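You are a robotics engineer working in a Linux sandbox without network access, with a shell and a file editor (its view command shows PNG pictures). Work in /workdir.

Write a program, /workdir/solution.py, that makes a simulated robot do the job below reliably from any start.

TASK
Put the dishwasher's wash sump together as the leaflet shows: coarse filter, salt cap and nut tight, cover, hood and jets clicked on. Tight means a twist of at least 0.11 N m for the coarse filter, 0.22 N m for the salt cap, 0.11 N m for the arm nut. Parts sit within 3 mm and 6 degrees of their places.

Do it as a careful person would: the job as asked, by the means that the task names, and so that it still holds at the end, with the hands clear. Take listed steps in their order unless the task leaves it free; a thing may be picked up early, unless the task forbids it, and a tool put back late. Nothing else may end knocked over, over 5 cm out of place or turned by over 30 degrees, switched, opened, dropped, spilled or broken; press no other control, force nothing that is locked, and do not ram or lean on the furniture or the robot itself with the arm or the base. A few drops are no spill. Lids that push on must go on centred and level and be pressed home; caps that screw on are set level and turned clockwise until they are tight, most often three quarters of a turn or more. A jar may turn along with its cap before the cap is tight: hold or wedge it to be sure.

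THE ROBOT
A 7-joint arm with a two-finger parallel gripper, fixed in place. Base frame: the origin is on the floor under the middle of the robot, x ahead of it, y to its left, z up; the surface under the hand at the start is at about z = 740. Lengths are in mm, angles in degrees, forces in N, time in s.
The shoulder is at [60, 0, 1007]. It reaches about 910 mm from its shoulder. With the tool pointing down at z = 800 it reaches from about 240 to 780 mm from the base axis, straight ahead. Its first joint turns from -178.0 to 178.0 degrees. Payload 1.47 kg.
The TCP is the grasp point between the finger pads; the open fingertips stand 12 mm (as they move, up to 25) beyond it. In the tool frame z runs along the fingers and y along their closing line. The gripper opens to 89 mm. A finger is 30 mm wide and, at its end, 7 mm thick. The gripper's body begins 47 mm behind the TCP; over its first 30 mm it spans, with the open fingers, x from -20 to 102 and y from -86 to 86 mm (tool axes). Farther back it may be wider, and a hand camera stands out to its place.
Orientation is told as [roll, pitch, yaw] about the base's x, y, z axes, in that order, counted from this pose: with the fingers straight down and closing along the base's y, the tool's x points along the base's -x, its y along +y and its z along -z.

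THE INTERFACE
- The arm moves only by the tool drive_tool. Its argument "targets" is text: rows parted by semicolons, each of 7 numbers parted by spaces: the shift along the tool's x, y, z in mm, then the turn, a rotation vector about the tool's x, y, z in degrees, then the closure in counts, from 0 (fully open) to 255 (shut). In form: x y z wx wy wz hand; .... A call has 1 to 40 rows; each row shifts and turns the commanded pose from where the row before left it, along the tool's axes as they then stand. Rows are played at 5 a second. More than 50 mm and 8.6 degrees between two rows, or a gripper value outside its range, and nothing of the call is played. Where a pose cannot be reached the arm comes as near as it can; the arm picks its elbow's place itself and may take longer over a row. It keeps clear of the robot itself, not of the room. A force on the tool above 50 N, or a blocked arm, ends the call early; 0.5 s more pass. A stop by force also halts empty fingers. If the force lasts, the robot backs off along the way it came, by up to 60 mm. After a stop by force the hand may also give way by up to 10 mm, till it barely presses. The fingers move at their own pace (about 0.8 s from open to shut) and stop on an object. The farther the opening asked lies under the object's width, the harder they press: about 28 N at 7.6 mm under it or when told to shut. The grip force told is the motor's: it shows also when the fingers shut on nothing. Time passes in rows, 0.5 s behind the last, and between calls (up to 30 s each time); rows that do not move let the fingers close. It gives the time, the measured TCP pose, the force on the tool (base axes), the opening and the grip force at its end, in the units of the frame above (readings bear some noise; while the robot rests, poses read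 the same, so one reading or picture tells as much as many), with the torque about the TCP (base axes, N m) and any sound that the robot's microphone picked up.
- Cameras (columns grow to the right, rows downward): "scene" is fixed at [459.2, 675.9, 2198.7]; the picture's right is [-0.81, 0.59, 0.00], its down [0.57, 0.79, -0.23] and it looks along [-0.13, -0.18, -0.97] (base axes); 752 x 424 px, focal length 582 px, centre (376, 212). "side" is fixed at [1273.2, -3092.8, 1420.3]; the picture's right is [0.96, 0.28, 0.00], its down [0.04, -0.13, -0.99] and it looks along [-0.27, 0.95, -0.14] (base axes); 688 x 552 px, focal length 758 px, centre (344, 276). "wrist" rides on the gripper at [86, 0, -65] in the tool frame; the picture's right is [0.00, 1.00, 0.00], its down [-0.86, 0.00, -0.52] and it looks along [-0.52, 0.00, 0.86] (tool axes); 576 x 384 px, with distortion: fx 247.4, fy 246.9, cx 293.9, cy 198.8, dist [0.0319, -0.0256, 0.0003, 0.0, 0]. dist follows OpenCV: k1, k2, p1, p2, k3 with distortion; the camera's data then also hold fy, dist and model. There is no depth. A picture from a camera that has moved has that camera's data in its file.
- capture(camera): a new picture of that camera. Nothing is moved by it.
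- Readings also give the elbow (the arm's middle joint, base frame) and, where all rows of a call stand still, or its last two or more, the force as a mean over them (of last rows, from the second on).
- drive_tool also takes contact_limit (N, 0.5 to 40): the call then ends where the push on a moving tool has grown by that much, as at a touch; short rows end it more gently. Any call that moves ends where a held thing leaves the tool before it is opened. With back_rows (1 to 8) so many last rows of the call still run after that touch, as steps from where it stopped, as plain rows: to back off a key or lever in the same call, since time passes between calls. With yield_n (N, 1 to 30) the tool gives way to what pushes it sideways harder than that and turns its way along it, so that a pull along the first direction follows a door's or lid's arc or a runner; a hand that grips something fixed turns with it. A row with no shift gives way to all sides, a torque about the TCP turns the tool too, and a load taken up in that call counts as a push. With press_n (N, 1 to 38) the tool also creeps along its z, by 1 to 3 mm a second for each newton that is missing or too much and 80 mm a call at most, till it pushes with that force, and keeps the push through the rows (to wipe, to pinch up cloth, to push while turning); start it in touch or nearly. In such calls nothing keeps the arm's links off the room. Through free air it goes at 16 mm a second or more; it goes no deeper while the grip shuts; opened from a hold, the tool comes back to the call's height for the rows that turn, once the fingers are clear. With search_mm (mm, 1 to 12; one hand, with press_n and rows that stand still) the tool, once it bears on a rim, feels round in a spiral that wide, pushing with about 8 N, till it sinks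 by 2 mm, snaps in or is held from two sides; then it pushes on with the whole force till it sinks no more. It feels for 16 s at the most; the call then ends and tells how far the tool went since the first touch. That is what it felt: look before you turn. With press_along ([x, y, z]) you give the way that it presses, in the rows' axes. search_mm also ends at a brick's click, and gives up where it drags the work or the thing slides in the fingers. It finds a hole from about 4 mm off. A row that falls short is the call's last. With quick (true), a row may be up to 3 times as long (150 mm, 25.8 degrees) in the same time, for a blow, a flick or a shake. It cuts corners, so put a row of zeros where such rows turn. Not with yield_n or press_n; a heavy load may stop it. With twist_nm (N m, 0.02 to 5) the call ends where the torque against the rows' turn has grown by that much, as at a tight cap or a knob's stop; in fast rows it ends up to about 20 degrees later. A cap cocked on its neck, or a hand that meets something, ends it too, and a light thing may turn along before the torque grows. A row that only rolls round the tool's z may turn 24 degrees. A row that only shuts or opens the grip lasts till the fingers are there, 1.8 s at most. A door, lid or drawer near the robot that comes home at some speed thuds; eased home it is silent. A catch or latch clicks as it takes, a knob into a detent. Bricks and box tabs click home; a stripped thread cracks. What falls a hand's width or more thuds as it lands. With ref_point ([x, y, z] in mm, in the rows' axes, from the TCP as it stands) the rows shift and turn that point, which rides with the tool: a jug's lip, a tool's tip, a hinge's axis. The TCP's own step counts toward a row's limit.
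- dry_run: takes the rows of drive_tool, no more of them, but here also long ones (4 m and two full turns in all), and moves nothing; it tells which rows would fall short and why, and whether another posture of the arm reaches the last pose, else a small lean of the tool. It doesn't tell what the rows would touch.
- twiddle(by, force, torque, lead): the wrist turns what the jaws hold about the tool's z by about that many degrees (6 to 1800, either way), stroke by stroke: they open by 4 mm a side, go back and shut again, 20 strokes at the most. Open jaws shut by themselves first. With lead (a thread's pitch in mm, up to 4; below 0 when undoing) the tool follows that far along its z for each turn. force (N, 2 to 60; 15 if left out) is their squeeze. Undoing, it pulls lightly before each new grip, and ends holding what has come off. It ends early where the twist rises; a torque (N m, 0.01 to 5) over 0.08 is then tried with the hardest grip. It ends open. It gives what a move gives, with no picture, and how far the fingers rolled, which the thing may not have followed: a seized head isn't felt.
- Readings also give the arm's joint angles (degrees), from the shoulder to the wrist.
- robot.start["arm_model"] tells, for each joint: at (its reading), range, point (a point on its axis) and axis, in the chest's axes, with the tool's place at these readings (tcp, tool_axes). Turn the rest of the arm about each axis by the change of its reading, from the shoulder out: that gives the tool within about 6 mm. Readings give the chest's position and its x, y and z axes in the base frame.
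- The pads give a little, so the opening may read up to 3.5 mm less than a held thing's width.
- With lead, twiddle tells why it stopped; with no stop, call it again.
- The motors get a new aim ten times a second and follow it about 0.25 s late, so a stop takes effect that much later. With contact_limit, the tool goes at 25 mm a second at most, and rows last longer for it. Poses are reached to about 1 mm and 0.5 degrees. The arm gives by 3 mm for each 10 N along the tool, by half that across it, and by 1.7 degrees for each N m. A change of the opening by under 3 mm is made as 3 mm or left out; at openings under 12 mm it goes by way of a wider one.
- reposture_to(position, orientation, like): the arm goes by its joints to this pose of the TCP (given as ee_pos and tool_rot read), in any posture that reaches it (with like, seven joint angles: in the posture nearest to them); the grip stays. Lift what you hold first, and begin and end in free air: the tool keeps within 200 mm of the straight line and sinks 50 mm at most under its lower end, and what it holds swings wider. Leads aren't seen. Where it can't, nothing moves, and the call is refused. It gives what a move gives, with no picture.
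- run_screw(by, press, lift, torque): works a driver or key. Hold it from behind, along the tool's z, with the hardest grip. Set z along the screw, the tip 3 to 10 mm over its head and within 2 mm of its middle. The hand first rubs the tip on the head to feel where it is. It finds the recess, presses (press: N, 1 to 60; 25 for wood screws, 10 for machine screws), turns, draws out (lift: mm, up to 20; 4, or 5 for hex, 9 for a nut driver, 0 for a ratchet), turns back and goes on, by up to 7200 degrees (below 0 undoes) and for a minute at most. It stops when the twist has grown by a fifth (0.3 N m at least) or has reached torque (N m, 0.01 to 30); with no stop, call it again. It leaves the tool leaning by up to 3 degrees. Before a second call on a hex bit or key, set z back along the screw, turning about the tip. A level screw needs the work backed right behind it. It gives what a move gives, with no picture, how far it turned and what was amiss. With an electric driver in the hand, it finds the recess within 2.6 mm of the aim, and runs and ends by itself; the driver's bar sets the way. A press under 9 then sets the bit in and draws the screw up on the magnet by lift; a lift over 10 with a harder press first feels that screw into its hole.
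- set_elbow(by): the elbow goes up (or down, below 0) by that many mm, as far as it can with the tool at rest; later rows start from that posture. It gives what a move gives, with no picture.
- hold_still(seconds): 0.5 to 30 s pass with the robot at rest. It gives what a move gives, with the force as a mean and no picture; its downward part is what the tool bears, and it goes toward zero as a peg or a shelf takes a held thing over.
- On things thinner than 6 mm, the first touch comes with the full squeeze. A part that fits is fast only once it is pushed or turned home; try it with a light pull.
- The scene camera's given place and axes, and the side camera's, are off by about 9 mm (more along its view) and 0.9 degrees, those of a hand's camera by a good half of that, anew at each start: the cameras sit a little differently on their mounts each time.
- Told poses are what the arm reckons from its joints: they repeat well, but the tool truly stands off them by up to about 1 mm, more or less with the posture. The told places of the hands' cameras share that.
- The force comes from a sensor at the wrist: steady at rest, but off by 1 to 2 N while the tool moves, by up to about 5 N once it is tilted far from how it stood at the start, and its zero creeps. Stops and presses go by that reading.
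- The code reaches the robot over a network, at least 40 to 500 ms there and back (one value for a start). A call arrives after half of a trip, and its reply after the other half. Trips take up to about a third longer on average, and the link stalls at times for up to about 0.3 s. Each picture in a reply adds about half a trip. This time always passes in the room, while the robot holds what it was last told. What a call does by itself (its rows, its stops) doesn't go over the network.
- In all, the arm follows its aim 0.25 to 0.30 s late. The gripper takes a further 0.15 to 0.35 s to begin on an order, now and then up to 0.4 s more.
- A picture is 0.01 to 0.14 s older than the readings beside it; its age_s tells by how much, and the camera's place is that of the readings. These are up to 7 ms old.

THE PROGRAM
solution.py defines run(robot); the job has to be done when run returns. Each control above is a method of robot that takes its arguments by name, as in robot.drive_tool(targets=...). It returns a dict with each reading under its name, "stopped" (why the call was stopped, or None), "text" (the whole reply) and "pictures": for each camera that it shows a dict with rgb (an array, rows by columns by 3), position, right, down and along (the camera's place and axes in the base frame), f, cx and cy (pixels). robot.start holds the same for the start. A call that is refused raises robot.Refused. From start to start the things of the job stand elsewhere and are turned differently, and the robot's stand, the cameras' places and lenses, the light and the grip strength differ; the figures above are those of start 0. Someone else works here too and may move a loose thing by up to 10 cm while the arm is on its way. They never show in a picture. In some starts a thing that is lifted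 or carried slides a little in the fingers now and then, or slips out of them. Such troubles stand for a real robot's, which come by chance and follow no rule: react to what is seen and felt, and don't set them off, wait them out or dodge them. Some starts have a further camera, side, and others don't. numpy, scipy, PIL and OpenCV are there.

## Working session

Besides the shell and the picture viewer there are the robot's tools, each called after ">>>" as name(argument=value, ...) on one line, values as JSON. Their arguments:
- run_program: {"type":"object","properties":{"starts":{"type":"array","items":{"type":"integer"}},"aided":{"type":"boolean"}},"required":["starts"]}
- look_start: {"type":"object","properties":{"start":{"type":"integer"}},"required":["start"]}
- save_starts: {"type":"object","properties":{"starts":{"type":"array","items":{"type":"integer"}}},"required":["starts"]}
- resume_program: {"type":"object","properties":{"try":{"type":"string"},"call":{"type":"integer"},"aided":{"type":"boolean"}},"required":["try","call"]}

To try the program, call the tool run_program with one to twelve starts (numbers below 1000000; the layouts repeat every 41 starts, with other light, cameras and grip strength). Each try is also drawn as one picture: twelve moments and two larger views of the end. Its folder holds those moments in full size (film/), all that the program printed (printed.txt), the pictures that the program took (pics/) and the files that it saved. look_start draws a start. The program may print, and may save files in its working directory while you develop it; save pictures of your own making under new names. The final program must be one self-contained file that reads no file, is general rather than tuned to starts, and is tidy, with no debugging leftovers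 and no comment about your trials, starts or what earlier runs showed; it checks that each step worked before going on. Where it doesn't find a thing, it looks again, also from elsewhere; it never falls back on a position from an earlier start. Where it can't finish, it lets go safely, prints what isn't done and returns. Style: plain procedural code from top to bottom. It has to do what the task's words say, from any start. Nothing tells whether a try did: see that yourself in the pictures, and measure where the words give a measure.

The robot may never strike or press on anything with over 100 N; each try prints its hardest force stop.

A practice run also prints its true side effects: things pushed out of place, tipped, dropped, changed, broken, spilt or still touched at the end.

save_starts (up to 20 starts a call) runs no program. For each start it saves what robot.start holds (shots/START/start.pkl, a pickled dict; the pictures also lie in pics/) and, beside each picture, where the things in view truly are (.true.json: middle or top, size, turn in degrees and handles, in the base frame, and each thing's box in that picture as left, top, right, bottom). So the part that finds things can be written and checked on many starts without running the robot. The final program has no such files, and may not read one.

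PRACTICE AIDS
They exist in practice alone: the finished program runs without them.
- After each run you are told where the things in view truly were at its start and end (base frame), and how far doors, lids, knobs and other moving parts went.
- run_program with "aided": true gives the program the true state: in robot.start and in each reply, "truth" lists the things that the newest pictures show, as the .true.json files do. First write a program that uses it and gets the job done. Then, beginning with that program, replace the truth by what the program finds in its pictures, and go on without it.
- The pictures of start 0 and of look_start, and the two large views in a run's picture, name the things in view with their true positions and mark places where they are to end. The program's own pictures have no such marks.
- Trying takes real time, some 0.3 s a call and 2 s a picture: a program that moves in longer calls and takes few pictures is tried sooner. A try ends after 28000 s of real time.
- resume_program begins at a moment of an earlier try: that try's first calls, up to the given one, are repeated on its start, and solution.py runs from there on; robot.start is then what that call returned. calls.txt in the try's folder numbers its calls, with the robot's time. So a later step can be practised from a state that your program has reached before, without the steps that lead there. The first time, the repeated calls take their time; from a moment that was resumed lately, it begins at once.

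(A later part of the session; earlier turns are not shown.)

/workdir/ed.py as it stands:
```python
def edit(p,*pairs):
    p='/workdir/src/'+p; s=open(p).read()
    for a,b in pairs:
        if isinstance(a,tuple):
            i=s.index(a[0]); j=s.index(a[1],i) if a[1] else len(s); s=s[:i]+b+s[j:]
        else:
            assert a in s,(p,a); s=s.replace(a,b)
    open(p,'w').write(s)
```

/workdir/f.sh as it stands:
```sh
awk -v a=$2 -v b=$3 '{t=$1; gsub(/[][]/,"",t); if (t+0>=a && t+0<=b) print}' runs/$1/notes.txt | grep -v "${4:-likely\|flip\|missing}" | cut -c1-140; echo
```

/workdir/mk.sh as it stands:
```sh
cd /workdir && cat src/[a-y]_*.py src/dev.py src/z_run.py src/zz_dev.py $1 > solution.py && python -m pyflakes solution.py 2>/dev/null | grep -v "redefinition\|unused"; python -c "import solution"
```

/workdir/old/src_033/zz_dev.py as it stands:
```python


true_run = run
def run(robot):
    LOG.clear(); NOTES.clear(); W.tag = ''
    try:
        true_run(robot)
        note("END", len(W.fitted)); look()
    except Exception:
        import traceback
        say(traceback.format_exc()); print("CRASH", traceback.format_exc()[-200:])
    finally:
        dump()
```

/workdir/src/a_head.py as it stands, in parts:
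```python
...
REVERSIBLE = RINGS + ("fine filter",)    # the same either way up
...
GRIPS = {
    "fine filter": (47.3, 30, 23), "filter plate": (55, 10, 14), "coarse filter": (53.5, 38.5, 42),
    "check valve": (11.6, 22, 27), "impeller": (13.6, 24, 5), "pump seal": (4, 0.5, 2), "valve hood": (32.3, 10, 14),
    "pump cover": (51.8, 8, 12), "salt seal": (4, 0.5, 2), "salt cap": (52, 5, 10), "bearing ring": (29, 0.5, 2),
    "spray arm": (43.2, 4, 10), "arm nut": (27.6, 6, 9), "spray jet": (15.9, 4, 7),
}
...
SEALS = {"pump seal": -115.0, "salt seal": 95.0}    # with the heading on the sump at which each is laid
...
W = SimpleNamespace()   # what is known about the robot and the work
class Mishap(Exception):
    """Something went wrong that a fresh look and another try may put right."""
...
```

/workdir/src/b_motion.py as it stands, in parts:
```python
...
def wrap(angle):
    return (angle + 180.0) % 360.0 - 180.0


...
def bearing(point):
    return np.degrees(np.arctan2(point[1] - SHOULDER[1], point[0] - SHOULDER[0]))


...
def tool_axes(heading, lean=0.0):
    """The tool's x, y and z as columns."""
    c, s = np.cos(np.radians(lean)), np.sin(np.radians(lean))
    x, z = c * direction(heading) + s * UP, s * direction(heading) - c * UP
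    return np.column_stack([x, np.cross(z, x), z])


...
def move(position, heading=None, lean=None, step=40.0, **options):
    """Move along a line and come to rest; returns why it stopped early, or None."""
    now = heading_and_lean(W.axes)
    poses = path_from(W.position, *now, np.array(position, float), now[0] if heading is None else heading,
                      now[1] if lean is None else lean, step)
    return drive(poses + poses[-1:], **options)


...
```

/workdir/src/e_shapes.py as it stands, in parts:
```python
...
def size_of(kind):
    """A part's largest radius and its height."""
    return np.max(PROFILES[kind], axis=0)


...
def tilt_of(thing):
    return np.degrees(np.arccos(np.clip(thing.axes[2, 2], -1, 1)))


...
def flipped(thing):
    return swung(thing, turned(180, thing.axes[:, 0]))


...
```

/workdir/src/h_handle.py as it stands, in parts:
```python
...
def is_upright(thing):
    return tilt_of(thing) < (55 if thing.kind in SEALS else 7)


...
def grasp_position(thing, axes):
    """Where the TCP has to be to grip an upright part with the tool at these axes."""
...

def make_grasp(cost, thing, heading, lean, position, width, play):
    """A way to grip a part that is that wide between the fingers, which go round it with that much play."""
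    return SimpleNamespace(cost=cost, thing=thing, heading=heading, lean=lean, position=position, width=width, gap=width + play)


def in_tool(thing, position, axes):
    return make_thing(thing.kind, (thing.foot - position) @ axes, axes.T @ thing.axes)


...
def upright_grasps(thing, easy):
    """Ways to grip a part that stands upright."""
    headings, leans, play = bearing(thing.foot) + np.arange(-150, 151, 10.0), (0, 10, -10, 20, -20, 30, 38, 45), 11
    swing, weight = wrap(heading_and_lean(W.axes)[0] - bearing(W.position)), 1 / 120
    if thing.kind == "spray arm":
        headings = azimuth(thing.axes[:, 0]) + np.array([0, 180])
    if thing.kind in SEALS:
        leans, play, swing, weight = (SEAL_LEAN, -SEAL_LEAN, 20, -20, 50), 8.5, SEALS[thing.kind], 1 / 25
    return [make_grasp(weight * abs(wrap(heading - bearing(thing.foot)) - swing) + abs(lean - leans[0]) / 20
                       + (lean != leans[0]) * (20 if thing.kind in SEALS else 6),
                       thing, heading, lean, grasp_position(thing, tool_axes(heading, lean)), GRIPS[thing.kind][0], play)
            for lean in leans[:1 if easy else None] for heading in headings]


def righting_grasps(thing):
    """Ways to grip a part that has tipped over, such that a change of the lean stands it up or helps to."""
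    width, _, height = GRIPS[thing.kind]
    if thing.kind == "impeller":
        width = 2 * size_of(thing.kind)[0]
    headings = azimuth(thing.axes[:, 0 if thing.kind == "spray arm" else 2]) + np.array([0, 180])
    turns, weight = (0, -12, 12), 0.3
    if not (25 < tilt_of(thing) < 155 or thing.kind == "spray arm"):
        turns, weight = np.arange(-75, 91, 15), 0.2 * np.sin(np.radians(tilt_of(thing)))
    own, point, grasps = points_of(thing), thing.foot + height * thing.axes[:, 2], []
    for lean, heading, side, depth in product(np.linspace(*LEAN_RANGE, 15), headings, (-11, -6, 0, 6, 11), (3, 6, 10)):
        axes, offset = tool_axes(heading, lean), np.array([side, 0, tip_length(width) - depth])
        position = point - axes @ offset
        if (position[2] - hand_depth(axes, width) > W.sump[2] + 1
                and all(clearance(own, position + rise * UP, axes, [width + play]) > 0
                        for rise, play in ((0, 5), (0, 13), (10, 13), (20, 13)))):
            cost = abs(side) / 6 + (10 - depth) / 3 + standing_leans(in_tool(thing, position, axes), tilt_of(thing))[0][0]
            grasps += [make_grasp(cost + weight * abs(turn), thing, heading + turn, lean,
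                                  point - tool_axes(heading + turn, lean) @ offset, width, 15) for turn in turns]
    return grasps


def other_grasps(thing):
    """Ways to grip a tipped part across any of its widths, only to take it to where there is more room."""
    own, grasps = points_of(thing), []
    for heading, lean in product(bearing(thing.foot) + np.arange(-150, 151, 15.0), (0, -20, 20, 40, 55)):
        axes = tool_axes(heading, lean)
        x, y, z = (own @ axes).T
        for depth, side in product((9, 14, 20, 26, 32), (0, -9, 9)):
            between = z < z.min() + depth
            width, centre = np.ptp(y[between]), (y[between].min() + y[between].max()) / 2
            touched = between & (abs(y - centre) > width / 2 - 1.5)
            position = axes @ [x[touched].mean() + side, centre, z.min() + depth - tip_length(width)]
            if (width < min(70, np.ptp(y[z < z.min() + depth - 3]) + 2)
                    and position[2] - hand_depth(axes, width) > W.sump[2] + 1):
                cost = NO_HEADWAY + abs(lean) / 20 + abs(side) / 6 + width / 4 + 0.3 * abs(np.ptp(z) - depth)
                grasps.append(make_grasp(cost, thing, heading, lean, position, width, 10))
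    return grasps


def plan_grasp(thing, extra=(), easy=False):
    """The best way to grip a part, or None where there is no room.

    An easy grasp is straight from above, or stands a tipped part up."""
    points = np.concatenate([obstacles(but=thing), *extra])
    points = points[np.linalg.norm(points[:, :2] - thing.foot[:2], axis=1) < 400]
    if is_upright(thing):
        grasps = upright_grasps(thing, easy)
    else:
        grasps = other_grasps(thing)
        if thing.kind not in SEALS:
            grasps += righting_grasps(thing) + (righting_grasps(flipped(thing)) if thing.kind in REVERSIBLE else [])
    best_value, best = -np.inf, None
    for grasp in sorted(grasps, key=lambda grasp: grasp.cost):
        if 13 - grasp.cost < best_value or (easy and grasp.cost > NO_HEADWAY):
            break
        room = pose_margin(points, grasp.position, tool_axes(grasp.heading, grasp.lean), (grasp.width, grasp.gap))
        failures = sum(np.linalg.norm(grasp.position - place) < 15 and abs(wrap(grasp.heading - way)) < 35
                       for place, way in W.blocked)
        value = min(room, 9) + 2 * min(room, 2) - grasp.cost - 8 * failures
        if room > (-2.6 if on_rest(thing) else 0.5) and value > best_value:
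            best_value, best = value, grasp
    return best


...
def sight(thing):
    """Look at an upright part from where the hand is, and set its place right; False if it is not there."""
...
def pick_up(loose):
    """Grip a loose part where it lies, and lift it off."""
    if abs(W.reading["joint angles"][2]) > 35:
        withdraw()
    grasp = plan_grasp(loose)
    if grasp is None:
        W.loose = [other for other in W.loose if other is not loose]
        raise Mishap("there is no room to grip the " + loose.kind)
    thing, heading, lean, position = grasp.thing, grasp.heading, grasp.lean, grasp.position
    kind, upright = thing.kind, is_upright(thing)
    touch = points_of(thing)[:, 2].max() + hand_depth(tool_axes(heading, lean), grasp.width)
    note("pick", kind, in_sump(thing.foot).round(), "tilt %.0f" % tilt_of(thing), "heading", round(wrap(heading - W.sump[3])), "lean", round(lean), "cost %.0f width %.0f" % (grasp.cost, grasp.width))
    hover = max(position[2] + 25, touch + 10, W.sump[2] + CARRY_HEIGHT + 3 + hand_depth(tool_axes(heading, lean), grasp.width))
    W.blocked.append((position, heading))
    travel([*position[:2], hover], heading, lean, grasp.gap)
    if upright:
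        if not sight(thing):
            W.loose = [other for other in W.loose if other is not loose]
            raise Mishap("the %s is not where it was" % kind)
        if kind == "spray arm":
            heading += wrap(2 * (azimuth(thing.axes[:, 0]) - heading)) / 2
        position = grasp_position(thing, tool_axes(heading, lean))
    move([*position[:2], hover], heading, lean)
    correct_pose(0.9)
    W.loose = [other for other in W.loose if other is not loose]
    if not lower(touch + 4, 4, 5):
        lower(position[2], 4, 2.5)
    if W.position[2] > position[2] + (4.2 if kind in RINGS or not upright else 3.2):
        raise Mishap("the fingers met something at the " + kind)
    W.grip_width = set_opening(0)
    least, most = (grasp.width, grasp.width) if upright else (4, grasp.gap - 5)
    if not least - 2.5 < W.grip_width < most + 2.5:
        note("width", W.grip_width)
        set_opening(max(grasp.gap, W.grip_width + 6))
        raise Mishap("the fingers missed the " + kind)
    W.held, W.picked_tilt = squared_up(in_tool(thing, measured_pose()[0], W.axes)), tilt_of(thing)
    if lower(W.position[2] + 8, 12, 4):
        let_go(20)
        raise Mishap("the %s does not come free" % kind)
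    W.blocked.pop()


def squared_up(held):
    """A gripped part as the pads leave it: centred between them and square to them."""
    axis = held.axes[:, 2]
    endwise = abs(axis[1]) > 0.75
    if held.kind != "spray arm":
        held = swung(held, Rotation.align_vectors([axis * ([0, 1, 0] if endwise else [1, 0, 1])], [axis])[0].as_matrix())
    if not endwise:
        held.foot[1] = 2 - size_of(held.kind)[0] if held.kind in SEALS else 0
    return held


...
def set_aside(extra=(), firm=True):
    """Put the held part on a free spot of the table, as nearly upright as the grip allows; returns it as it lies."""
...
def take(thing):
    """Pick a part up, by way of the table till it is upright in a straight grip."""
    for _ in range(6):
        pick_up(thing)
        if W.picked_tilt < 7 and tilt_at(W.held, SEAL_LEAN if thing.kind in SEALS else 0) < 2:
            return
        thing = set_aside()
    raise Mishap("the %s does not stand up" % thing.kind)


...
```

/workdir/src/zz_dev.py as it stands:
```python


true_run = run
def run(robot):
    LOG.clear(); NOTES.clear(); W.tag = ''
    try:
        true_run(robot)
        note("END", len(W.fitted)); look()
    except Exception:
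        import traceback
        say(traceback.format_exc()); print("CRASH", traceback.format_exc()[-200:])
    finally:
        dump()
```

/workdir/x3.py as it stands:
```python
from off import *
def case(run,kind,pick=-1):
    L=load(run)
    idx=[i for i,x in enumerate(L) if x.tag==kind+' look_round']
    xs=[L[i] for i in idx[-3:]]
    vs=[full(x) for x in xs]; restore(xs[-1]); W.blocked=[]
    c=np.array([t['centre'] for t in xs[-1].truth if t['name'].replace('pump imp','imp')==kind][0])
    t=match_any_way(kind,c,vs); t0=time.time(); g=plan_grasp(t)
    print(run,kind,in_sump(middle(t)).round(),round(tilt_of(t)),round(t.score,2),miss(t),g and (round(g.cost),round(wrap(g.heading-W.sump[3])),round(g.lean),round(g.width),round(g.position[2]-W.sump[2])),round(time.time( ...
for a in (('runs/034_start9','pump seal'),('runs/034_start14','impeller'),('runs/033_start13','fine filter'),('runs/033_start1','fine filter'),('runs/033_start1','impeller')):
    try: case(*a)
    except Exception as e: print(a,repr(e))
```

View /workdir/m.png

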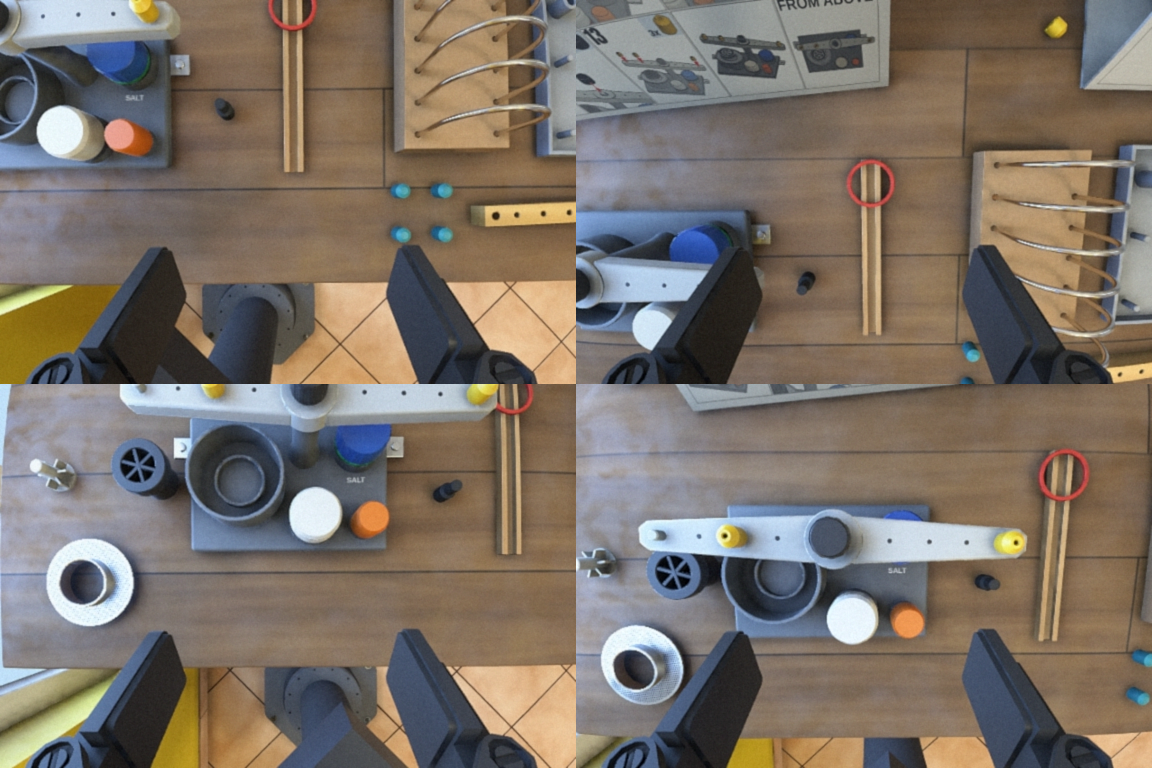

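```bash
cd /workdir; cat > x2.py <<'E'
from ed import edit
edit('h_handle.py',
 (("def make_grasp(", "def in_tool("), '''def make_grasp(cost, thing, heading, lean, position, width, play, ready=False):
    """A way to grip a part across that width, with that much play; a ready one lets the part be fitted."""
    return SimpleNamespace(cost=cost, thing=thing, heading=heading, lean=lean, position=position,
                           width=width, gap=width + play, ready=ready)


'''),
 (("    return [make_grasp(weight * abs", "def righting_grasps"), '''    grasps = []
    for lean, heading in product(leans[:1] if easy else leans, headings):
        cost = weight * abs(wrap(heading - bearing(thing.foot)) - swing) + abs(lean - leans[0]) / 20
        if lean != leans[0]:
            cost += 20 if thing.kind in SEALS else 6
        grasps.append(make_grasp(cost, thing, heading, lean, grasp_position(thing, tool_axes(heading, lean)),
                                 GRIPS[thing.kind][0], play, ready=lean == leans[0] and tilt_of(thing) < 2))
    return grasps


'''),
 ("Ways to grip a tipped part across any", "Ways to grip a part across any"),
 ("""    if is_upright(thing):
        grasps = upright_grasps(thing, easy)
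    else:
        grasps = other_grasps(thing)
        if thing.kind not in SEALS:
            grasps += righting_grasps(thing) + (righting_grasps(flipped(thing)) if thing.kind in REVERSIBLE else [])
""", """    grasps = [] if easy or (thing.kind in SEALS and is_upright(thing)) else other_grasps(thing)
    if is_upright(thing):
        grasps += upright_grasps(thing, easy)
    elif thing.kind not in SEALS:
        grasps += righting_grasps(thing) + (righting_grasps(flipped(thing)) if thing.kind in REVERSIBLE else [])
"""),
 ('''lift it off."""''', '''lift it off; True if it can be fitted from that grip."""'''),
 ("""        if not sight(thing):
            W.loose""", """        offset = position - thing.foot
        if not sight(thing):
            W.loose"""),
 ("        position = grasp_position(thing, tool_axes(heading, lean))\n    move(", "        position = thing.foot + offset\n    move("),
 ("(grasp.width, grasp.width) if upright else", "(grasp.width, grasp.width) if grasp.ready else"),
 ("""        raise Mishap("the %s does not come free" % kind)
    W.blocked.pop()
""", """        raise Mishap("the %s does not come free" % kind)
    W.blocked.pop()
    return grasp.ready
"""),
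 (("        pick_up(thing)\n        if W.picked_tilt", "        thing = set_aside()"), "        if pick_up(thing):\n            return\n"),
 ("""    if not endwise:
        held.foot[1] = 2 - size_of(held.kind)[0] if held.kind in SEALS else 0
""", """    if not endwise:
        held.foot[1] = 2 - size_of(held.kind)[0] if held.kind in SEALS else 0
"""),
)
E
python x2.py; sed -i "s/^for a in .*/for a in (('runs\/035_start18','spray jet'),('runs\/035_start21','pump cover')):/; s/x.tag==kind+' look_round'/x.tag.endswith('look_round') and (run[-2:]=='18' or kind in x.tag)/; s/c=np.array(\[t\['centre'\] for t in xs\[-1\].truth if t\['name'\].replace('pump imp','imp')==kind\]\[0\])/c=min([np.array(t['centre']) for t in xs[-1].truth if t['name'].replace('pump imp','imp')==kind],key=lambda c:np.linalg.norm(c-W.position))/" x3.py; timeout 500 python x3.py; grep -n "pick_up\|def set_aside" -A0 src/*.py
```

```text
runs/035_start18 spray jet [-84. -35.   8.] 0 0.63 TRUE[ 1.4 -0.8  0. ] t0 (34, 2, 0, 16, 27) 3.5
runs/035_start21 pump cover [275. 221.  16.] 173 0.68 TRUE[-0.1  0.5 -0.9] t175 None 7.8
src/h_handle.py:166:def pick_up(loose):
--
src/h_handle.py:287:def set_aside(extra=(), firm=True):
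--
src/h_handle.py:319:        if pick_up(thing):
--
src/i_steps.py:266:            pick_up(thing)
```

```bash
cd /workdir; sh mk.sh
```

```text
(no output)
```

>>> run_program(starts=[42,43,44,45,46,47,48,49,50,51])

```text
start 42: the program ran to its end; ended at 1238 s after 769 calls; force stops 0; side effects: none; picture: runs/036_start42/film.png
truly, at the start (base frame, mm): fine filter middle [293.0, 705.0, 763.0], turned 156.0 degrees; filter plate middle [155.0, 549.0, 749.0], turned 87.0 degrees; pump impeller middle [334.0, 641.0, 757.0], turned -24.0 degrees; pump seal middle [577.0, 339.0, 751.0], turned -44.0 degrees; check valve middle [526.0, 119.0, 756.0], turned 81.0 degrees; salt seal middle [518.0, 278.0, 751.0], turned -44.0 degrees; bearing ring middle [466.0, 224.0, 751.0], turned -44.0 degrees; spray arm middle [334.0, 343.0, 752.0], turned -41.0 degrees; coarse filter middle [430.0, 597.0, 764.0], turned 24.0 degrees; pump cover middle [238.0, 652.0, 753.0], turned 52.0 degrees; valve hood middle [702.0, 355.0, 754.0], turned 69.0 degrees; salt cap middle [524.0, 513.0, 750.0], turned 124.0 degrees; arm nut middle [683.0, 252.0, 749.0], turned -104.0 degrees; spray jet middle [627.0, 260.0, 748.0], turned 141.0 degrees; spray jet middle [443.0, 168.0, 748.0], turned -161.0 degrees; spray jet middle [175.0, 433.0, 748.0], turned 50.0 degrees
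truly, at the end (base frame, mm): fine filter middle [381.0, 472.0, 775.0], turned -113.0 degrees; filter plate middle [382.0, 472.0, 788.0], turned 69.0 degrees; pump seal middle [407.0, 383.0, 764.0], turned -14.0 degrees; spray arm middle [456.0, 445.0, 840.0], turned -49.0 degrees; coarse filter middle [381.0, 472.0, 786.0], turned 38.0 degrees; pump cover middle [407.0, 383.0, 779.0], turned 8.0 degrees; valve hood middle [445.0, 340.0, 775.0], turned 106.0 degrees; salt cap middle [500.0, 407.0, 780.0], turned 158.0 degrees; arm nut middle [455.0, 445.0, 856.0], turned -33.0 degrees; spray jet middle [540.0, 349.0, 852.0], turned 97.0 degrees; spray jet middle [408.0, 499.0, 852.0], turned 50.0 degrees; spray jet middle [371.0, 541.0, 852.0], turned 5.0 degrees; ring rest middle [522.0, 281.0, 744.0], turned -44.0 degrees
[275] LOST the check valve is not where it was
[325] LOST the check valve slipped out of the fingers
[635] LOST the salt seal slipped out of the fingers

start 43: the program ran to its end; ended at 1154 s after 659 calls; force stops 0; side effects: none; picture: runs/036_start43/film.png
truly, at the start (base frame, mm): fine filter middle [158.0, 590.0, 763.0], turned 118.0 degrees; filter plate middle [32.0, 567.0, 749.0], turned 31.0 degrees; pump impeller middle [94.0, 642.0, 757.0], turned 31.0 degrees; pump seal middle [548.0, 368.0, 751.0], turned -41.0 degrees; check valve middle [391.0, 141.0, 756.0], turned 152.0 degrees; salt seal middle [492.0, 304.0, 751.0], turned -41.0 degrees; bearing ring middle [442.0, 248.0, 751.0], turned -41.0 degrees; spray arm middle [224.0, 369.0, 752.0], turned -44.0 degrees; coarse filter middle [226.0, 762.0, 764.0], turned -98.0 degrees; pump cover middle [278.0, 674.0, 753.0], turned -176.0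 degrees; valve hood middle [392.0, 323.0, 754.0], turned -61.0 degrees; salt cap middle [645.0, 380.0, 750.0], turned 117.0 degrees; arm nut middle [436.0, 168.0, 749.0], turned -8.0 degrees; spray jet middle [353.0, 221.0, 748.0], turned -35.0 degrees; spray jet middle [194.0, 330.0, 748.0], turned 112.0 degrees; spray jet middle [470.0, 214.0, 748.0], turned 46.0 degrees
truly, at the end (base frame, mm): fine filter middle [275.0, 507.0, 775.0], turned -152.0 degrees; filter plate middle [275.0, 507.0, 788.0], turned 9.0 degrees; pump impeller middle [302.0, 418.0, 769.0], turned -12.0 degrees; salt seal middle [393.0, 442.0, 768.0], turned 28.0 degrees; spray arm middle [349.0, 481.0, 840.0], turned -45.0 degrees; coarse filter middle [275.0, 507.0, 786.0], turned -159.0 degrees; pump cover middle [301.0, 419.0, 779.0], turned 152.0 degrees; valve hood middle [339.0, 375.0, 775.0], turned -30.0 degrees; salt cap middle [394.0, 442.0, 780.0], turned 146.0 degrees; arm nut middle [349.0, 481.0, 856.0], turned 71.0 degrees; spray jet middle [299.0, 532.0, 852.0], turned 155.0 degrees; spray jet middle [259.0, 571.0, 852.0], turned 108.0 degrees; spray jet middle [440.0, 390.0, 852.0], turned 43.0 degrees; ring rest middle [494.0, 308.0, 744.0], turned -41.0 degrees; prong tip middle [506.0, 127.0, 749.0], turned -45.0 degrees; prong tip middle [471.0, 92.0, 749.0], turned -45.0 degrees
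[694] LOST the arm was stopped: stopped in row 4: the held thing left the tool; the commanded pose is now the
[696] LOST the spray arm slipped out of the fingers
[775] LOST the arm was stopped: stopped in row 4: the held thing left the tool; the commanded pose is now the
[777] LOST the spray arm slipped out of the fingers

start 44: the program ran to its end; ended at 1086 s after 564 calls; force stops 0; side effects: none; picture: runs/036_start44/film.png
truly, at the start (base frame, mm): fine filter middle [505.0, 311.0, 763.0], turned -55.0 degrees; filter plate middle [326.0, 304.0, 749.0], turned -65.0 degrees; pump impeller middle [432.0, 370.0, 757.0], turned -79.0 degrees; pump seal middle [590.0, -213.0, 751.0], turned -95.0 degrees; salt seal middle [506.0, -206.0, 751.0], turned -95.0 degrees; bearing ring middle [431.0, -200.0, 751.0], turned -95.0 degrees; spray arm middle [286.0, 47.0, 752.0], turned -88.0 degrees; coarse filter middle [565.0, 226.0, 764.0], turned -146.0 degrees; pump cover middle [624.0, 340.0, 753.0], turned 133.0 degrees; valve hood middle [370.0, -147.0, 754.0], turned -148.0 degrees; salt cap middle [573.0, -87.0, 750.0], turned -105.0 degrees; arm nut middle [449.0, -271.0, 749.0], turned 22.0 degrees; spray jet middle [338.0, 9.0, 748.0], turned 106.0 degrees; spray jet middle [265.0, -150.0, 748.0], turned -167.0 degrees; spray jet middle [403.0, -89.0, 748.0], turned -168.0 degrees; sump leaflet middle [760.0, 65.0, 873.0], turned -97.0 degrees
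truly, at the end (base frame, mm): fine filter middle [453.0, 114.0, 775.0], turned 25.0 degrees; filter plate middle [453.0, 114.0, 788.0], turned -99.0 degrees; pump impeller middle [409.0, 33.0, 769.0], turned -104.0 degrees; pump seal middle [409.0, 33.0, 764.0], turned -95.0 degrees; salt seal middle [492.0, -16.0, 768.0], turned -64.0 degrees; spray arm middle [487.0, 43.0, 840.0], turned -90.0 degrees; coarse filter middle [453.0, 114.0, 786.0], turned -144.0 degrees; pump cover middle [409.0, 33.0, 779.0], turned 87.0 degrees; valve hood middle [405.0, -24.0, 775.0], turned -104.0 degrees; salt cap middle [491.0, -16.0, 780.0], turned -87.0 degrees; arm nut middle [487.0, 43.0, 856.0], turned 73.0 degrees; spray jet middle [486.0, -85.0, 852.0], turned 44.0 degrees; spray jet middle [488.0, 171.0, 852.0], turned -110.0 degrees; spray jet middle [487.0, 115.0, 852.0], turned 7.0 degrees; sump leaflet middle [760.0, 65.0, 873.0], turned -97.0 degrees; ring rest middle [511.0, -206.0, 744.0], turned -93.0 degrees

start 45: the program ran to its end; ended at 952 s after 578 calls; force stops 0; side effects: none; picture: runs/036_start45/film.png
truly, at the start (base frame, mm): fine filter middle [302.0, 571.0, 763.0], turned 173.0 degrees; filter plate middle [22.0, 519.0, 749.0], turned -121.0 degrees; pump impeller middle [161.0, 493.0, 757.0], turned 169.0 degrees; pump seal middle [570.0, 305.0, 751.0], turned -33.0 degrees; check valve middle [453.0, 62.0, 756.0], turned 71.0 degrees; salt seal middle [523.0, 234.0, 751.0], turned -33.0 degrees; bearing ring middle [482.0, 171.0, 751.0], turned -33.0 degrees; spray arm middle [170.0, 316.0, 752.0], turned -50.0 degrees; coarse filter middle [355.0, 493.0, 764.0], turned -76.0 degrees; pump cover middle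 [139.0, 601.0, 753.0], turned -67.0 degrees; valve hood middle [378.0, 218.0, 754.0], turned -113.0 degrees; salt cap middle [316.0, 158.0, 750.0], turned -28.0 degrees; arm nut middle [646.0, 263.0, 749.0], turned -130.0 degrees; spray jet middle [562.0, 173.0, 748.0], turned 13.0 degrees; spray jet middle [420.0, 292.0, 748.0], turned -7.0 degrees; spray jet middle [406.0, 145.0, 748.0], turned -98.0 degrees
truly, at the end (base frame, mm): filter plate middle [276.0, 436.0, 788.0], turned -175.0 degrees; pump impeller middle [302.0, 348.0, 769.0], turned 125.0 degrees; pump seal middle [301.0, 348.0, 764.0], turned -5.0 degrees; spray arm middle [349.0, 410.0, 840.0], turned -45.0 degrees; coarse filter middle [275.0, 436.0, 786.0], turned -115.0 degrees; pump cover middle [301.0, 348.0, 779.0], turned -122.0 degrees; valve hood middle [339.0, 305.0, 775.0], turned -72.0 degrees; salt cap middle [394.0, 371.0, 780.0], turned 4.0 degrees; arm nut middle [349.0, 410.0, 856.0], turned 48.0 degrees; spray jet middle [298.0, 461.0, 852.0], turned -168.0 degrees; spray jet middle [259.0, 501.0, 852.0], turned -85.0 degrees; spray jet middle [440.0, 320.0, 852.0], turned -106.0 degrees; ring rest middle [527.0, 239.0, 744.0], turned -33.0 degrees; sump leaflet middle [479.0, 618.0, 873.0], turned -47.0 degrees

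start 46: the program ran to its end; ended at 1236 s after 667 calls; force stops 0; side effects: none; picture: runs/036_start46/film.png
truly, at the start (base frame, mm): fine filter middle [246.0, 666.0, 763.0], turned 109.0 degrees; filter plate middle [96.0, 497.0, 749.0], turned 40.0 degrees; pump impeller middle [263.0, 534.0, 757.0], turned -131.0 degrees; pump seal middle [588.0, 270.0, 751.0], turned -57.0 degrees; check valve middle [555.0, 406.0, 756.0], turned -4.0 degrees; salt seal middle [516.0, 224.0, 751.0], turned -57.0 degrees; spray arm middle [289.0, 296.0, 752.0], turned -45.0 degrees; coarse filter middle [444.0, 490.0, 764.0], turned -36.0 degrees; pump cover middle [357.0, 590.0, 753.0], turned 66.0 degrees; valve hood middle [752.0, 308.0, 754.0], turned -72.0 degrees; salt cap middle [582.0, 138.0, 750.0], turned -49.0 degrees; arm nut middle [631.0, 322.0, 749.0], turned -92.0 degrees; spray jet middle [136.0, 403.0, 748.0], turned 60.0 degrees; spray jet middle [433.0, 248.0, 748.0], turned -155.0 degrees; spray jet middle [674.0, 259.0, 748.0], turned -143.0 degrees
truly, at the end (base frame, mm): fine filter middle [346.0, 436.0, 775.0], turned -156.0 degrees; filter plate middle [345.0, 437.0, 788.0], turned 117.0 degrees; pump seal middle [372.0, 348.0, 764.0], turned -1.0 degrees; spray arm middle [420.0, 410.0, 840.0], turned -45.0 degrees; coarse filter middle [346.0, 436.0, 786.0], turned 6.0 degrees; pump cover middle [372.0, 348.0, 779.0], turned 33.0 degrees; valve hood middle [409.0, 305.0, 775.0], turned -123.0 degrees; salt cap middle [465.0, 371.0, 780.0], turned 178.0 degrees; arm nut middle [420.0, 410.0, 856.0], turned -6.0 degrees; spray jet middle [512.0, 320.0, 852.0], turned -139.0 degrees; ring rest middle [523.0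, 228.0, 744.0], turned -56.0 degrees
[194] LOST the fingers missed the filter plate

start 47: the program ran to its end; ended at 1097 s after 653 calls; force stops 0; side effects: none; picture: runs/036_start47/film.png
truly, at the start (base frame, mm): fine filter middle [251.0, 764.0, 763.0], turned -24.0 degrees; filter plate middle [147.0, 511.0, 749.0], turned -42.0 degrees; pump impeller middle [60.0, 562.0, 757.0], turned -52.0 degrees; pump seal middle [639.0, 368.0, 751.0], turned -43.0 degrees; check valve middle [526.0, 453.0, 756.0], turned 122.0 degrees; salt seal middle [581.0, 306.0, 751.0], turned -43.0 degrees; bearing ring middle [530.0, 251.0, 751.0], turned -43.0 degrees; spray arm middle [312.0, 374.0, 752.0], turned -43.0 degrees; coarse filter middle [329.0, 657.0, 764.0], turned 111.0 degrees; pump cover middle [208.0, 631.0, 753.0], turned 18.0 degrees; valve hood middle [560.0, 208.0, 754.0], turned 23.0 degrees; salt cap middle [451.0, 564.0, 750.0], turned -112.0 degrees; arm nut middle [400.0, 197.0, 749.0], turned 124.0 degrees; spray jet middle [472.0, 278.0, 748.0], turned 176.0 degrees; spray jet middle [685.0, 327.0, 748.0], turned 171.0 degrees; spray jet middle [679.0, 423.0, 748.0], turned 71.0 degrees
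truly, at the end (base frame, mm): fine filter middle [345.0, 507.0, 775.0], turned 70.0 degrees; filter plate middle [346.0, 507.0, 788.0], turned -63.0 degrees; pump impeller middle [372.0, 418.0, 769.0], turned -87.0 degrees; pump seal middle [371.0, 418.0, 764.0], turned -159.0 degrees; spray arm middle [420.0, 481.0, 840.0], turned -44.0 degrees; coarse filter middle [346.0, 507.0, 786.0], turned 114.0 degrees; pump cover middle [372.0, 419.0, 779.0], turned -29.0 degrees; valve hood middle [409.0, 375.0, 775.0], turned 56.0 degrees; salt cap middle [465.0, 442.0, 780.0], turned -154.0 degrees; arm nut middle [420.0, 481.0, 856.0], turned 13.0 degrees; ring rest middle [585.0, 310.0, 744.0], turned -43.0 degrees; prong tip middle [542.0, 92.0, 749.0], turned -45.0 degrees; prong tip middle [577.0, 127.0, 749.0], turned -45.0 degrees

start 48: the program ran to its end; ended at 957 s after 625 calls; force stops 0; side effects: none; picture: runs/036_start48/film.png
truly, at the start (base frame, mm): fine filter middle [290.0, 622.0, 763.0], turned 17.0 degrees; filter plate middle [97.0, 475.0, 749.0], turned 62.0 degrees; pump impeller middle [198.0, 638.0, 757.0], turned -97.0 degrees; pump seal middle [639.0, 292.0, 751.0], turned -45.0 degrees; check valve middle [694.0, 256.0, 756.0], turned 163.0 degrees; salt seal middle [578.0, 232.0, 751.0], turned -45.0 degrees; bearing ring middle [525.0, 179.0, 751.0], turned -45.0 degrees; spray arm middle [268.0, 301.0, 752.0], turned -43.0 degrees; coarse filter middle [358.0, 570.0, 764.0], turned 49.0 degrees; pump cover middle [236.0, 532.0, 753.0], turned -137.0 degrees; valve hood middle [709.0, 332.0, 754.0], turned 108.0 degrees; salt cap middle [544.0, 311.0, 750.0], turned 91.0 degrees; arm nut middle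 [562.0, 143.0, 749.0], turned 12.0 degrees; spray jet middle [463.0, 161.0, 748.0], turned 46.0 degrees; spray jet middle [457.0, 265.0, 748.0], turned 132.0 degrees; spray jet middle [424.0, 143.0, 748.0], turned -151.0 degrees
truly, at the end (base frame, mm): fine filter middle [346.0, 436.0, 775.0], turned 107.0 degrees; filter plate middle [346.0, 436.0, 788.0], turned 37.0 degrees; pump seal middle [372.0, 348.0, 764.0], turned -51.0 degrees; salt seal middle [464.0, 372.0, 768.0], turned -20.0 degrees; spray arm middle [420.0, 410.0, 840.0], turned -45.0 degrees; coarse filter middle [346.0, 436.0, 786.0], turned 57.0 degrees; pump cover middle [372.0, 348.0, 779.0], turned -178.0 degrees; valve hood middle [409.0, 305.0, 775.0], turned 145.0 degrees; salt cap middle [465.0, 371.0, 780.0], turned 113.0 degrees; arm nut middle [420.0, 410.0, 856.0], turned 82.0 degrees; spray jet middle [510.0, 319.0, 852.0], turned 19.0 degrees; spray jet middle [330.0, 501.0, 852.0], turned -158.0 degrees; spray jet middle [370.0, 461.0, 852.0], turned 45.0 degrees; ring rest middle [582.0, 236.0, 744.0], turned -45.0 degrees; sump leaflet middle [564.0, 569.0, 873.0], turned -46.0 degrees
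[235] LOST the fingers missed the check valve

start 49: the program ran to its end; ended at 1135 s after 656 calls; force stops 0; side effects: none; picture: runs/036_start49/film.png
truly, at the start (base frame, mm): fine filter middle [421.0, 445.0, 763.0], turned -81.0 degrees; filter plate middle [72.0, 507.0, 749.0], turned -37.0 degrees; pump impeller middle [327.0, 589.0, 757.0], turned -126.0 degrees; pump seal middle [586.0, 292.0, 751.0], turned -55.0 degrees; check valve middle [147.0, 296.0, 756.0], turned 140.0 degrees; salt seal middle [517.0, 243.0, 751.0], turned -55.0 degrees; bearing ring middle [455.0, 200.0, 751.0], turned -55.0 degrees; spray arm middle [215.0, 314.0, 752.0], turned -42.0 degrees; coarse filter middle [218.0, 613.0, 764.0], turned 10.0 degrees; pump cover middle [112.0, 605.0, 753.0], turned -138.0 degrees; valve hood middle [390.0, 126.0, 754.0], turned 168.0 degrees; salt cap middle [679.0, 344.0, 750.0], turned 15.0 degrees; arm nut middle [385.0, 205.0, 749.0], turned 90.0 degrees; spray jet middle [320.0, 133.0, 748.0], turned -173.0 degrees; spray jet middle [574.0, 217.0, 748.0], turned 131.0 degrees; spray jet middle [457.0, 269.0, 748.0], turned 37.0 degrees
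truly, at the end (base frame, mm): fine filter middle [275.0, 436.0, 775.0], turned 45.0 degrees; filter plate middle [275.0, 436.0, 788.0], turned -66.0 degrees; pump impeller middle [301.0, 348.0, 769.0], turned -156.0 degrees; pump seal middle [301.0, 347.0, 764.0], turned -4.0 degrees; check valve middle [339.0, 304.0, 768.0], turned -144.0 degrees; spray arm middle [350.0, 410.0, 840.0], turned -44.0 degrees; coarse filter middle [275.0, 436.0, 786.0], turned 5.0 degrees; pump cover middle [301.0, 348.0, 779.0], turned 167.0 degrees; valve hood middle [339.0, 305.0, 775.0], turned -134.0 degrees; salt cap middle [394.0, 371.0, 780.0], turned 51.0 degrees; arm nut middle [349.0, 410.0, 856.0], turned 159.0 degrees; spray jet middle [441.0, 321.0, 852.0], turned -165.0 degrees; spray jet middle [298.0, 460.0, 852.0], turned -26.0 degrees; spray jet middle [258.0, 499.0, 852.0], turned 74.0 degrees; ring rest middle [523.0, 246.0, 744.0], turned -54.0 degrees; sump leaflet middle [535.0, 619.0, 873.0], turned -38.0 degrees
[278] LOST the check valve is not where it was
[348] LOST the check valve does not go in

start 50: the program ran to its end; ended at 1046 s after 636 calls; force stops 0; side effects: none; picture: runs/036_start50/film.png
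truly, at the start (base frame, mm): fine filter middle [153.0, 734.0, 763.0], turned 26.0 degrees; filter plate middle [133.0, 572.0, 749.0], turned -22.0 degrees; pump seal middle [568.0, 344.0, 751.0], turned -51.0 degrees; check valve middle [425.0, 317.0, 756.0], turned 165.0 degrees; salt seal middle [502.0, 290.0, 751.0], turned -51.0 degrees; bearing ring middle [444.0, 243.0, 751.0], turned -51.0 degrees; spray arm middle [257.0, 339.0, 752.0], turned -50.0 degrees; coarse filter middle [279.0, 639.0, 764.0], turned 99.0 degrees; pump cover middle [46.0, 647.0, 753.0], turned 122.0 degrees; valve hood middle [678.0, 444.0, 754.0], turned 38.0 degrees; salt cap middle [494.0, 444.0, 750.0], turned -133.0 degrees; arm nut middle [394.0, 194.0, 749.0], turned -38.0 degrees; spray jet middle [468.0, 170.0, 748.0], turned -138.0 degrees; spray jet middle [381.0, 328.0, 748.0], turned -178.0 degrees; ring rest middle [506.0, 293.0, 744.0], turned -51.0 degrees; plate hoop middle [610.0, 157.0, 798.0], turned 45.0 degrees
truly, at the end (base frame, mm): fine filter middle [275.0, 507.0, 775.0], turned 123.0 degrees; filter plate middle [275.0, 507.0, 788.0], turned -35.0 degrees; salt seal middle [394.0, 443.0, 768.0], turned -29.0 degrees; spray arm middle [350.0, 481.0, 840.0], turned -44.0 degrees; coarse filter middle [275.0, 507.0, 786.0], turned 105.0 degrees; pump cover middle [301.0, 419.0, 779.0], turned 71.0 degrees; valve hood middle [339.0, 375.0, 775.0], turned 79.0 degrees; salt cap middle [394.0, 442.0, 780.0], turned -116.0 degrees; arm nut middle [349.0, 481.0, 856.0], turned 32.0 degrees; spray jet middle [441.0, 391.0, 852.0], turned -134.0 degrees; ring rest middle [507.0, 294.0, 744.0], turned -51.0 degrees; prong tip middle [506.0, 127.0, 749.0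], turned -45.0 degrees; prong tip middle [471.0, 92.0, 749.0], turned -45.0 degrees

start 51: the program ran to its end; ended at 1233 s after 688 calls; force stops 0; side effects: none; picture: runs/036_start51/film.png
truly, at the start (base frame, mm): fine filter middle [311.0, 670.0, 763.0], turned 37.0 degrees; filter plate middle [128.0, 529.0, 749.0], turned -46.0 degrees; pump impeller middle [68.0, 592.0, 757.0], turned 63.0 degrees; pump seal middle [575.0, 359.0, 751.0], turned -31.0 degrees; check valve middle [547.0, 445.0, 756.0], turned 147.0 degrees; salt seal middle [530.0, 286.0, 751.0], turned -31.0 degrees; bearing ring middle [491.0, 222.0, 751.0], turned -31.0 degrees; spray arm middle [297.0, 383.0, 752.0], turned -50.0 degrees; coarse filter middle [227.0, 630.0, 764.0], turned -167.0 degrees; pump cover middle [169.0, 694.0, 753.0], turned -57.0 degrees; valve hood middle [777.0, 423.0, 754.0], turned 66.0 degrees; salt cap middle [610.0, 256.0, 750.0], turned -134.0 degrees; arm nut middle [555.0, 183.0, 749.0], turned -88.0 degrees; spray jet middle [471.0, 142.0, 748.0], turned 38.0 degrees; spray jet middle [428.0, 201.0, 748.0], turned -103.0 degrees; spray jet middle [384.0, 224.0, 748.0], turned -78.0 degrees
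truly, at the end (base frame, mm): fine filter middle [346.0, 507.0, 775.0], turned 135.0 degrees; filter plate middle [346.0, 507.0, 788.0], turned -66.0 degrees; pump seal middle [371.0, 418.0, 764.0], turned -2.0 degrees; spray arm middle [420.0, 481.0, 840.0], turned -44.0 degrees; coarse filter middle [346.0, 507.0, 786.0], turned -170.0 degrees; pump cover middle [372.0, 419.0, 779.0], turned -88.0 degrees; valve hood middle [409.0, 375.0, 775.0], turned -28.0 degrees; salt cap middle [465.0, 442.0, 780.0], turned 115.0 degrees; arm nut middle [420.0, 481.0, 856.0], turned -28.0 degrees; spray jet middle [328.0, 569.0, 852.0], turned -100.0 degrees; spray jet middle [368.0, 530.0, 852.0], turned 63.0 degrees; spray jet middle [513.0, 392.0, 852.0], turned -86.0 degrees; ring rest middle [534.0, 292.0, 744.0], turned -31.0 degrees; prong tip middle [542.0, 92.0, 749.0], turned -45.0 degrees; prong tip middle [577.0, 127.0, 749.0], turned -45.0 degrees
[418] LOST the fingers missed the valve hood
[1072] LOST the spray jet does not go in
```

```bash
cd /workdir; for d in runs/036_*; do echo $d $(grep -c "snap" $d/notes.txt) snaps $(grep -o "tight after [0-9]*" $d/notes.txt | cut -d' ' -f3) $(grep -o "SEAL down.*" $d/notes.txt | cut -d' ' -f3,5 | tr ' ' /) $(grep -c "JET AGAIN\|ELBOW\|REFUSED\|SHORT" $d/notes.txt); done; sh f.sh 036_start43 660 900 "flip\|likely"; sh f.sh 036_start51 1030 1130; sh f.sh 036_start49 315 420
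```

```text
runs/036_start42 5 snaps 352 727 2157 579/0 525/329 460/0 0
runs/036_start43 5 snaps 353 725 2153 520/0 455/0 0
runs/036_start44 5 snaps 354 729 2152 541/0 494/0 1
runs/036_start45 5 snaps 355 728 2150 527/0 482/0 0
runs/036_start46 5 snaps 351 731 2160 542/0 487/0 0
runs/036_start47 5 snaps 354 728 2158 514/0 507/0 0
runs/036_start48 5 snaps 354 729 2162 541/0 453/217 468/0 0
runs/036_start49 5 snaps 354 726 2155 526/0 472/0 0
runs/036_start50 5 snaps 357 730 2152 552/0 439/326 467/0 1
runs/036_start51 5 snaps 353 729 2153 538/0 465/0 0
[665] in hand 0.41 -> 0.44 False [-0.5 -0.   0. ] tilt 0 29.1  
[673] inserted to 83.9 of 84 [ 0.1 -0.5  0.8]
[677] SITS bearing ring score 0.51 against 0.26 
[677] pick spray arm [-133.   -7.    0.] tilt 0 heading 90 lean 0 cost 1 width 43
[682] sight spray arm 0.55 
[694] STOP stopped in row 4: the held thing left the tool; the commanded pose is  7.0 [224.1, 369.6, 870.9] [0.1, -0.7, 0.6]
[694] LOST the arm was stopped: stopped in row 4: the held thing left the tool; the commanded pose is now the measured one
[696] LOST the spray arm slipped out of the fingers
[728] missing ['spray arm'] {'spray arm'}
[754] inspect arm [-117.   -7.    9.] tilt 0 score 0.64 
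[754] pick spray arm [-117.   -7.    0.] tilt 0 heading -92 lean 30 cost 9 width 43
[762] sight spray arm 0.65 
[772] set aside spray arm [-161.  111.   32.] heading -84 lean 30 of 30
[775] STOP stopped in row 4: the held thing left the tool; the commanded pose is  22.7 [120.8, 433.9, 829.6] [0.0, 0.0, 1.0]
[775] LOST the arm was stopped: stopped in row 4: the held thing left the tool; the commanded pose is now the measured one
[777] LOST the spray arm slipped out of the fingers
[809] missing ['spray arm'] {'spray arm'}
[840] inspect arm [-131.   64.    9.] tilt 0 score 0.67 
[840] pick spray arm [-131.   64.    0.] tilt 0 heading 95 lean 0 cost 0 width 43
[846] sight spray arm 0.6 
[859] in hand 0.27 -> 0.27 False [0. 0. 0.] tilt 0 43.2  
[869] inserted to 88.0 of 88 [ 0.2 -0.4  0.3]
[872] SITS spray arm score 0.37 against 0.19 
[872] arm yaw 89.8 0.39 
[872] pick arm nut [-126. -299.    0.] tilt 0 heading 59 lean 0 cost 0 width 28
[878] sight arm nut 0.68 
[892] in hand 0.47 -> 0.52 False [-0.5 -0.   0. ] tilt 0 27.5  
[899] inserted to 114.3 of 113.9 [ 0.2 -0.3  0.3]

[1046] in hand 0.41 -> 0.53 False [-0.  -0.   0.5] tilt 0 16.0  
[1046] arm yaw 90.3 0.29 
[1053] inserted to 109.0 of 105 [0.  0.3 1.9]
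[1071] SEARCH None [370.4, 531.2, 876.5] [-0.2  2.8  7.8]
[1072] inserted to 108.6 of 105 [-0.8  1.1  2.5]
[1072] LOST the spray jet does not go in
[1076] set aside spray jet [-10. 180.  28.] heading 132 lean 0 of 0
[1117] inspect spray jet [-10. 179.   8.] tilt 0 score 0.63 
[1117] pick spray jet [-158. -220.    0.] tilt 0 heading 104 lean 0 cost 0 width 16
[1123] sight spray jet 0.73 

[316] sight check valve 0.62 
[331] in hand 0.37 -> 0.37 False [0. 0. 0.] tilt 0 11.2  
[339] inserted to 14.0 of 12 [-0.3  0.7 -0.1]
[347] STOP stopped in row 3: it sank and bears again, or is held from two sides;  11.2 [338.3, 307.0, 802.1] [-0.8, -0.4, 1.1]
[347] SEARCH stopped in row 3: it sank and bears again, or is held from two sides; the commanded pose is now the measured one [338.3, 307.0,
[348] inserted to 14.4 of 12 [-0.4  0.2  0.1]
[348] LOST the check valve does not go in
[353] set aside check valve [  95. -180.   48.] heading -113 lean 0 of 0
[375] inspect check valve [  95. -182.   16.] tilt 0 score 0.65 
[375] pick check valve [  95. -182.    0.] tilt 0 heading 22 lean 0 cost 0 width 12
[381] sight check valve 0.63 
[396] in hand 0.33 -> 0.39 False [-0.   0.   0.5] tilt 0 11.2  
[402] inserted to 29.4 of 12 [-0.5  1.3 -0.3]
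[405] STOP stopped in row 3: it sank and bears again, or is held from two sides;  11.2 [338.3, 305.2, 799.2] [-0.4, 0.8, 1.1]
[405] SEARCH stopped in row 3: it sank and bears again, or is held from two sides; the commanded pose is now the measured one [338.3, 305.2,
[406] inserted to 11.9 of 12 [-0.1  0.8  0.3]
[409] SITS check valve score 0.42 against 0.27 
[409] pick impeller [145. 125.   0.] tilt 0 heading -90 lean 0 cost 0 width 14
[415] sight impeller 0.51 
```

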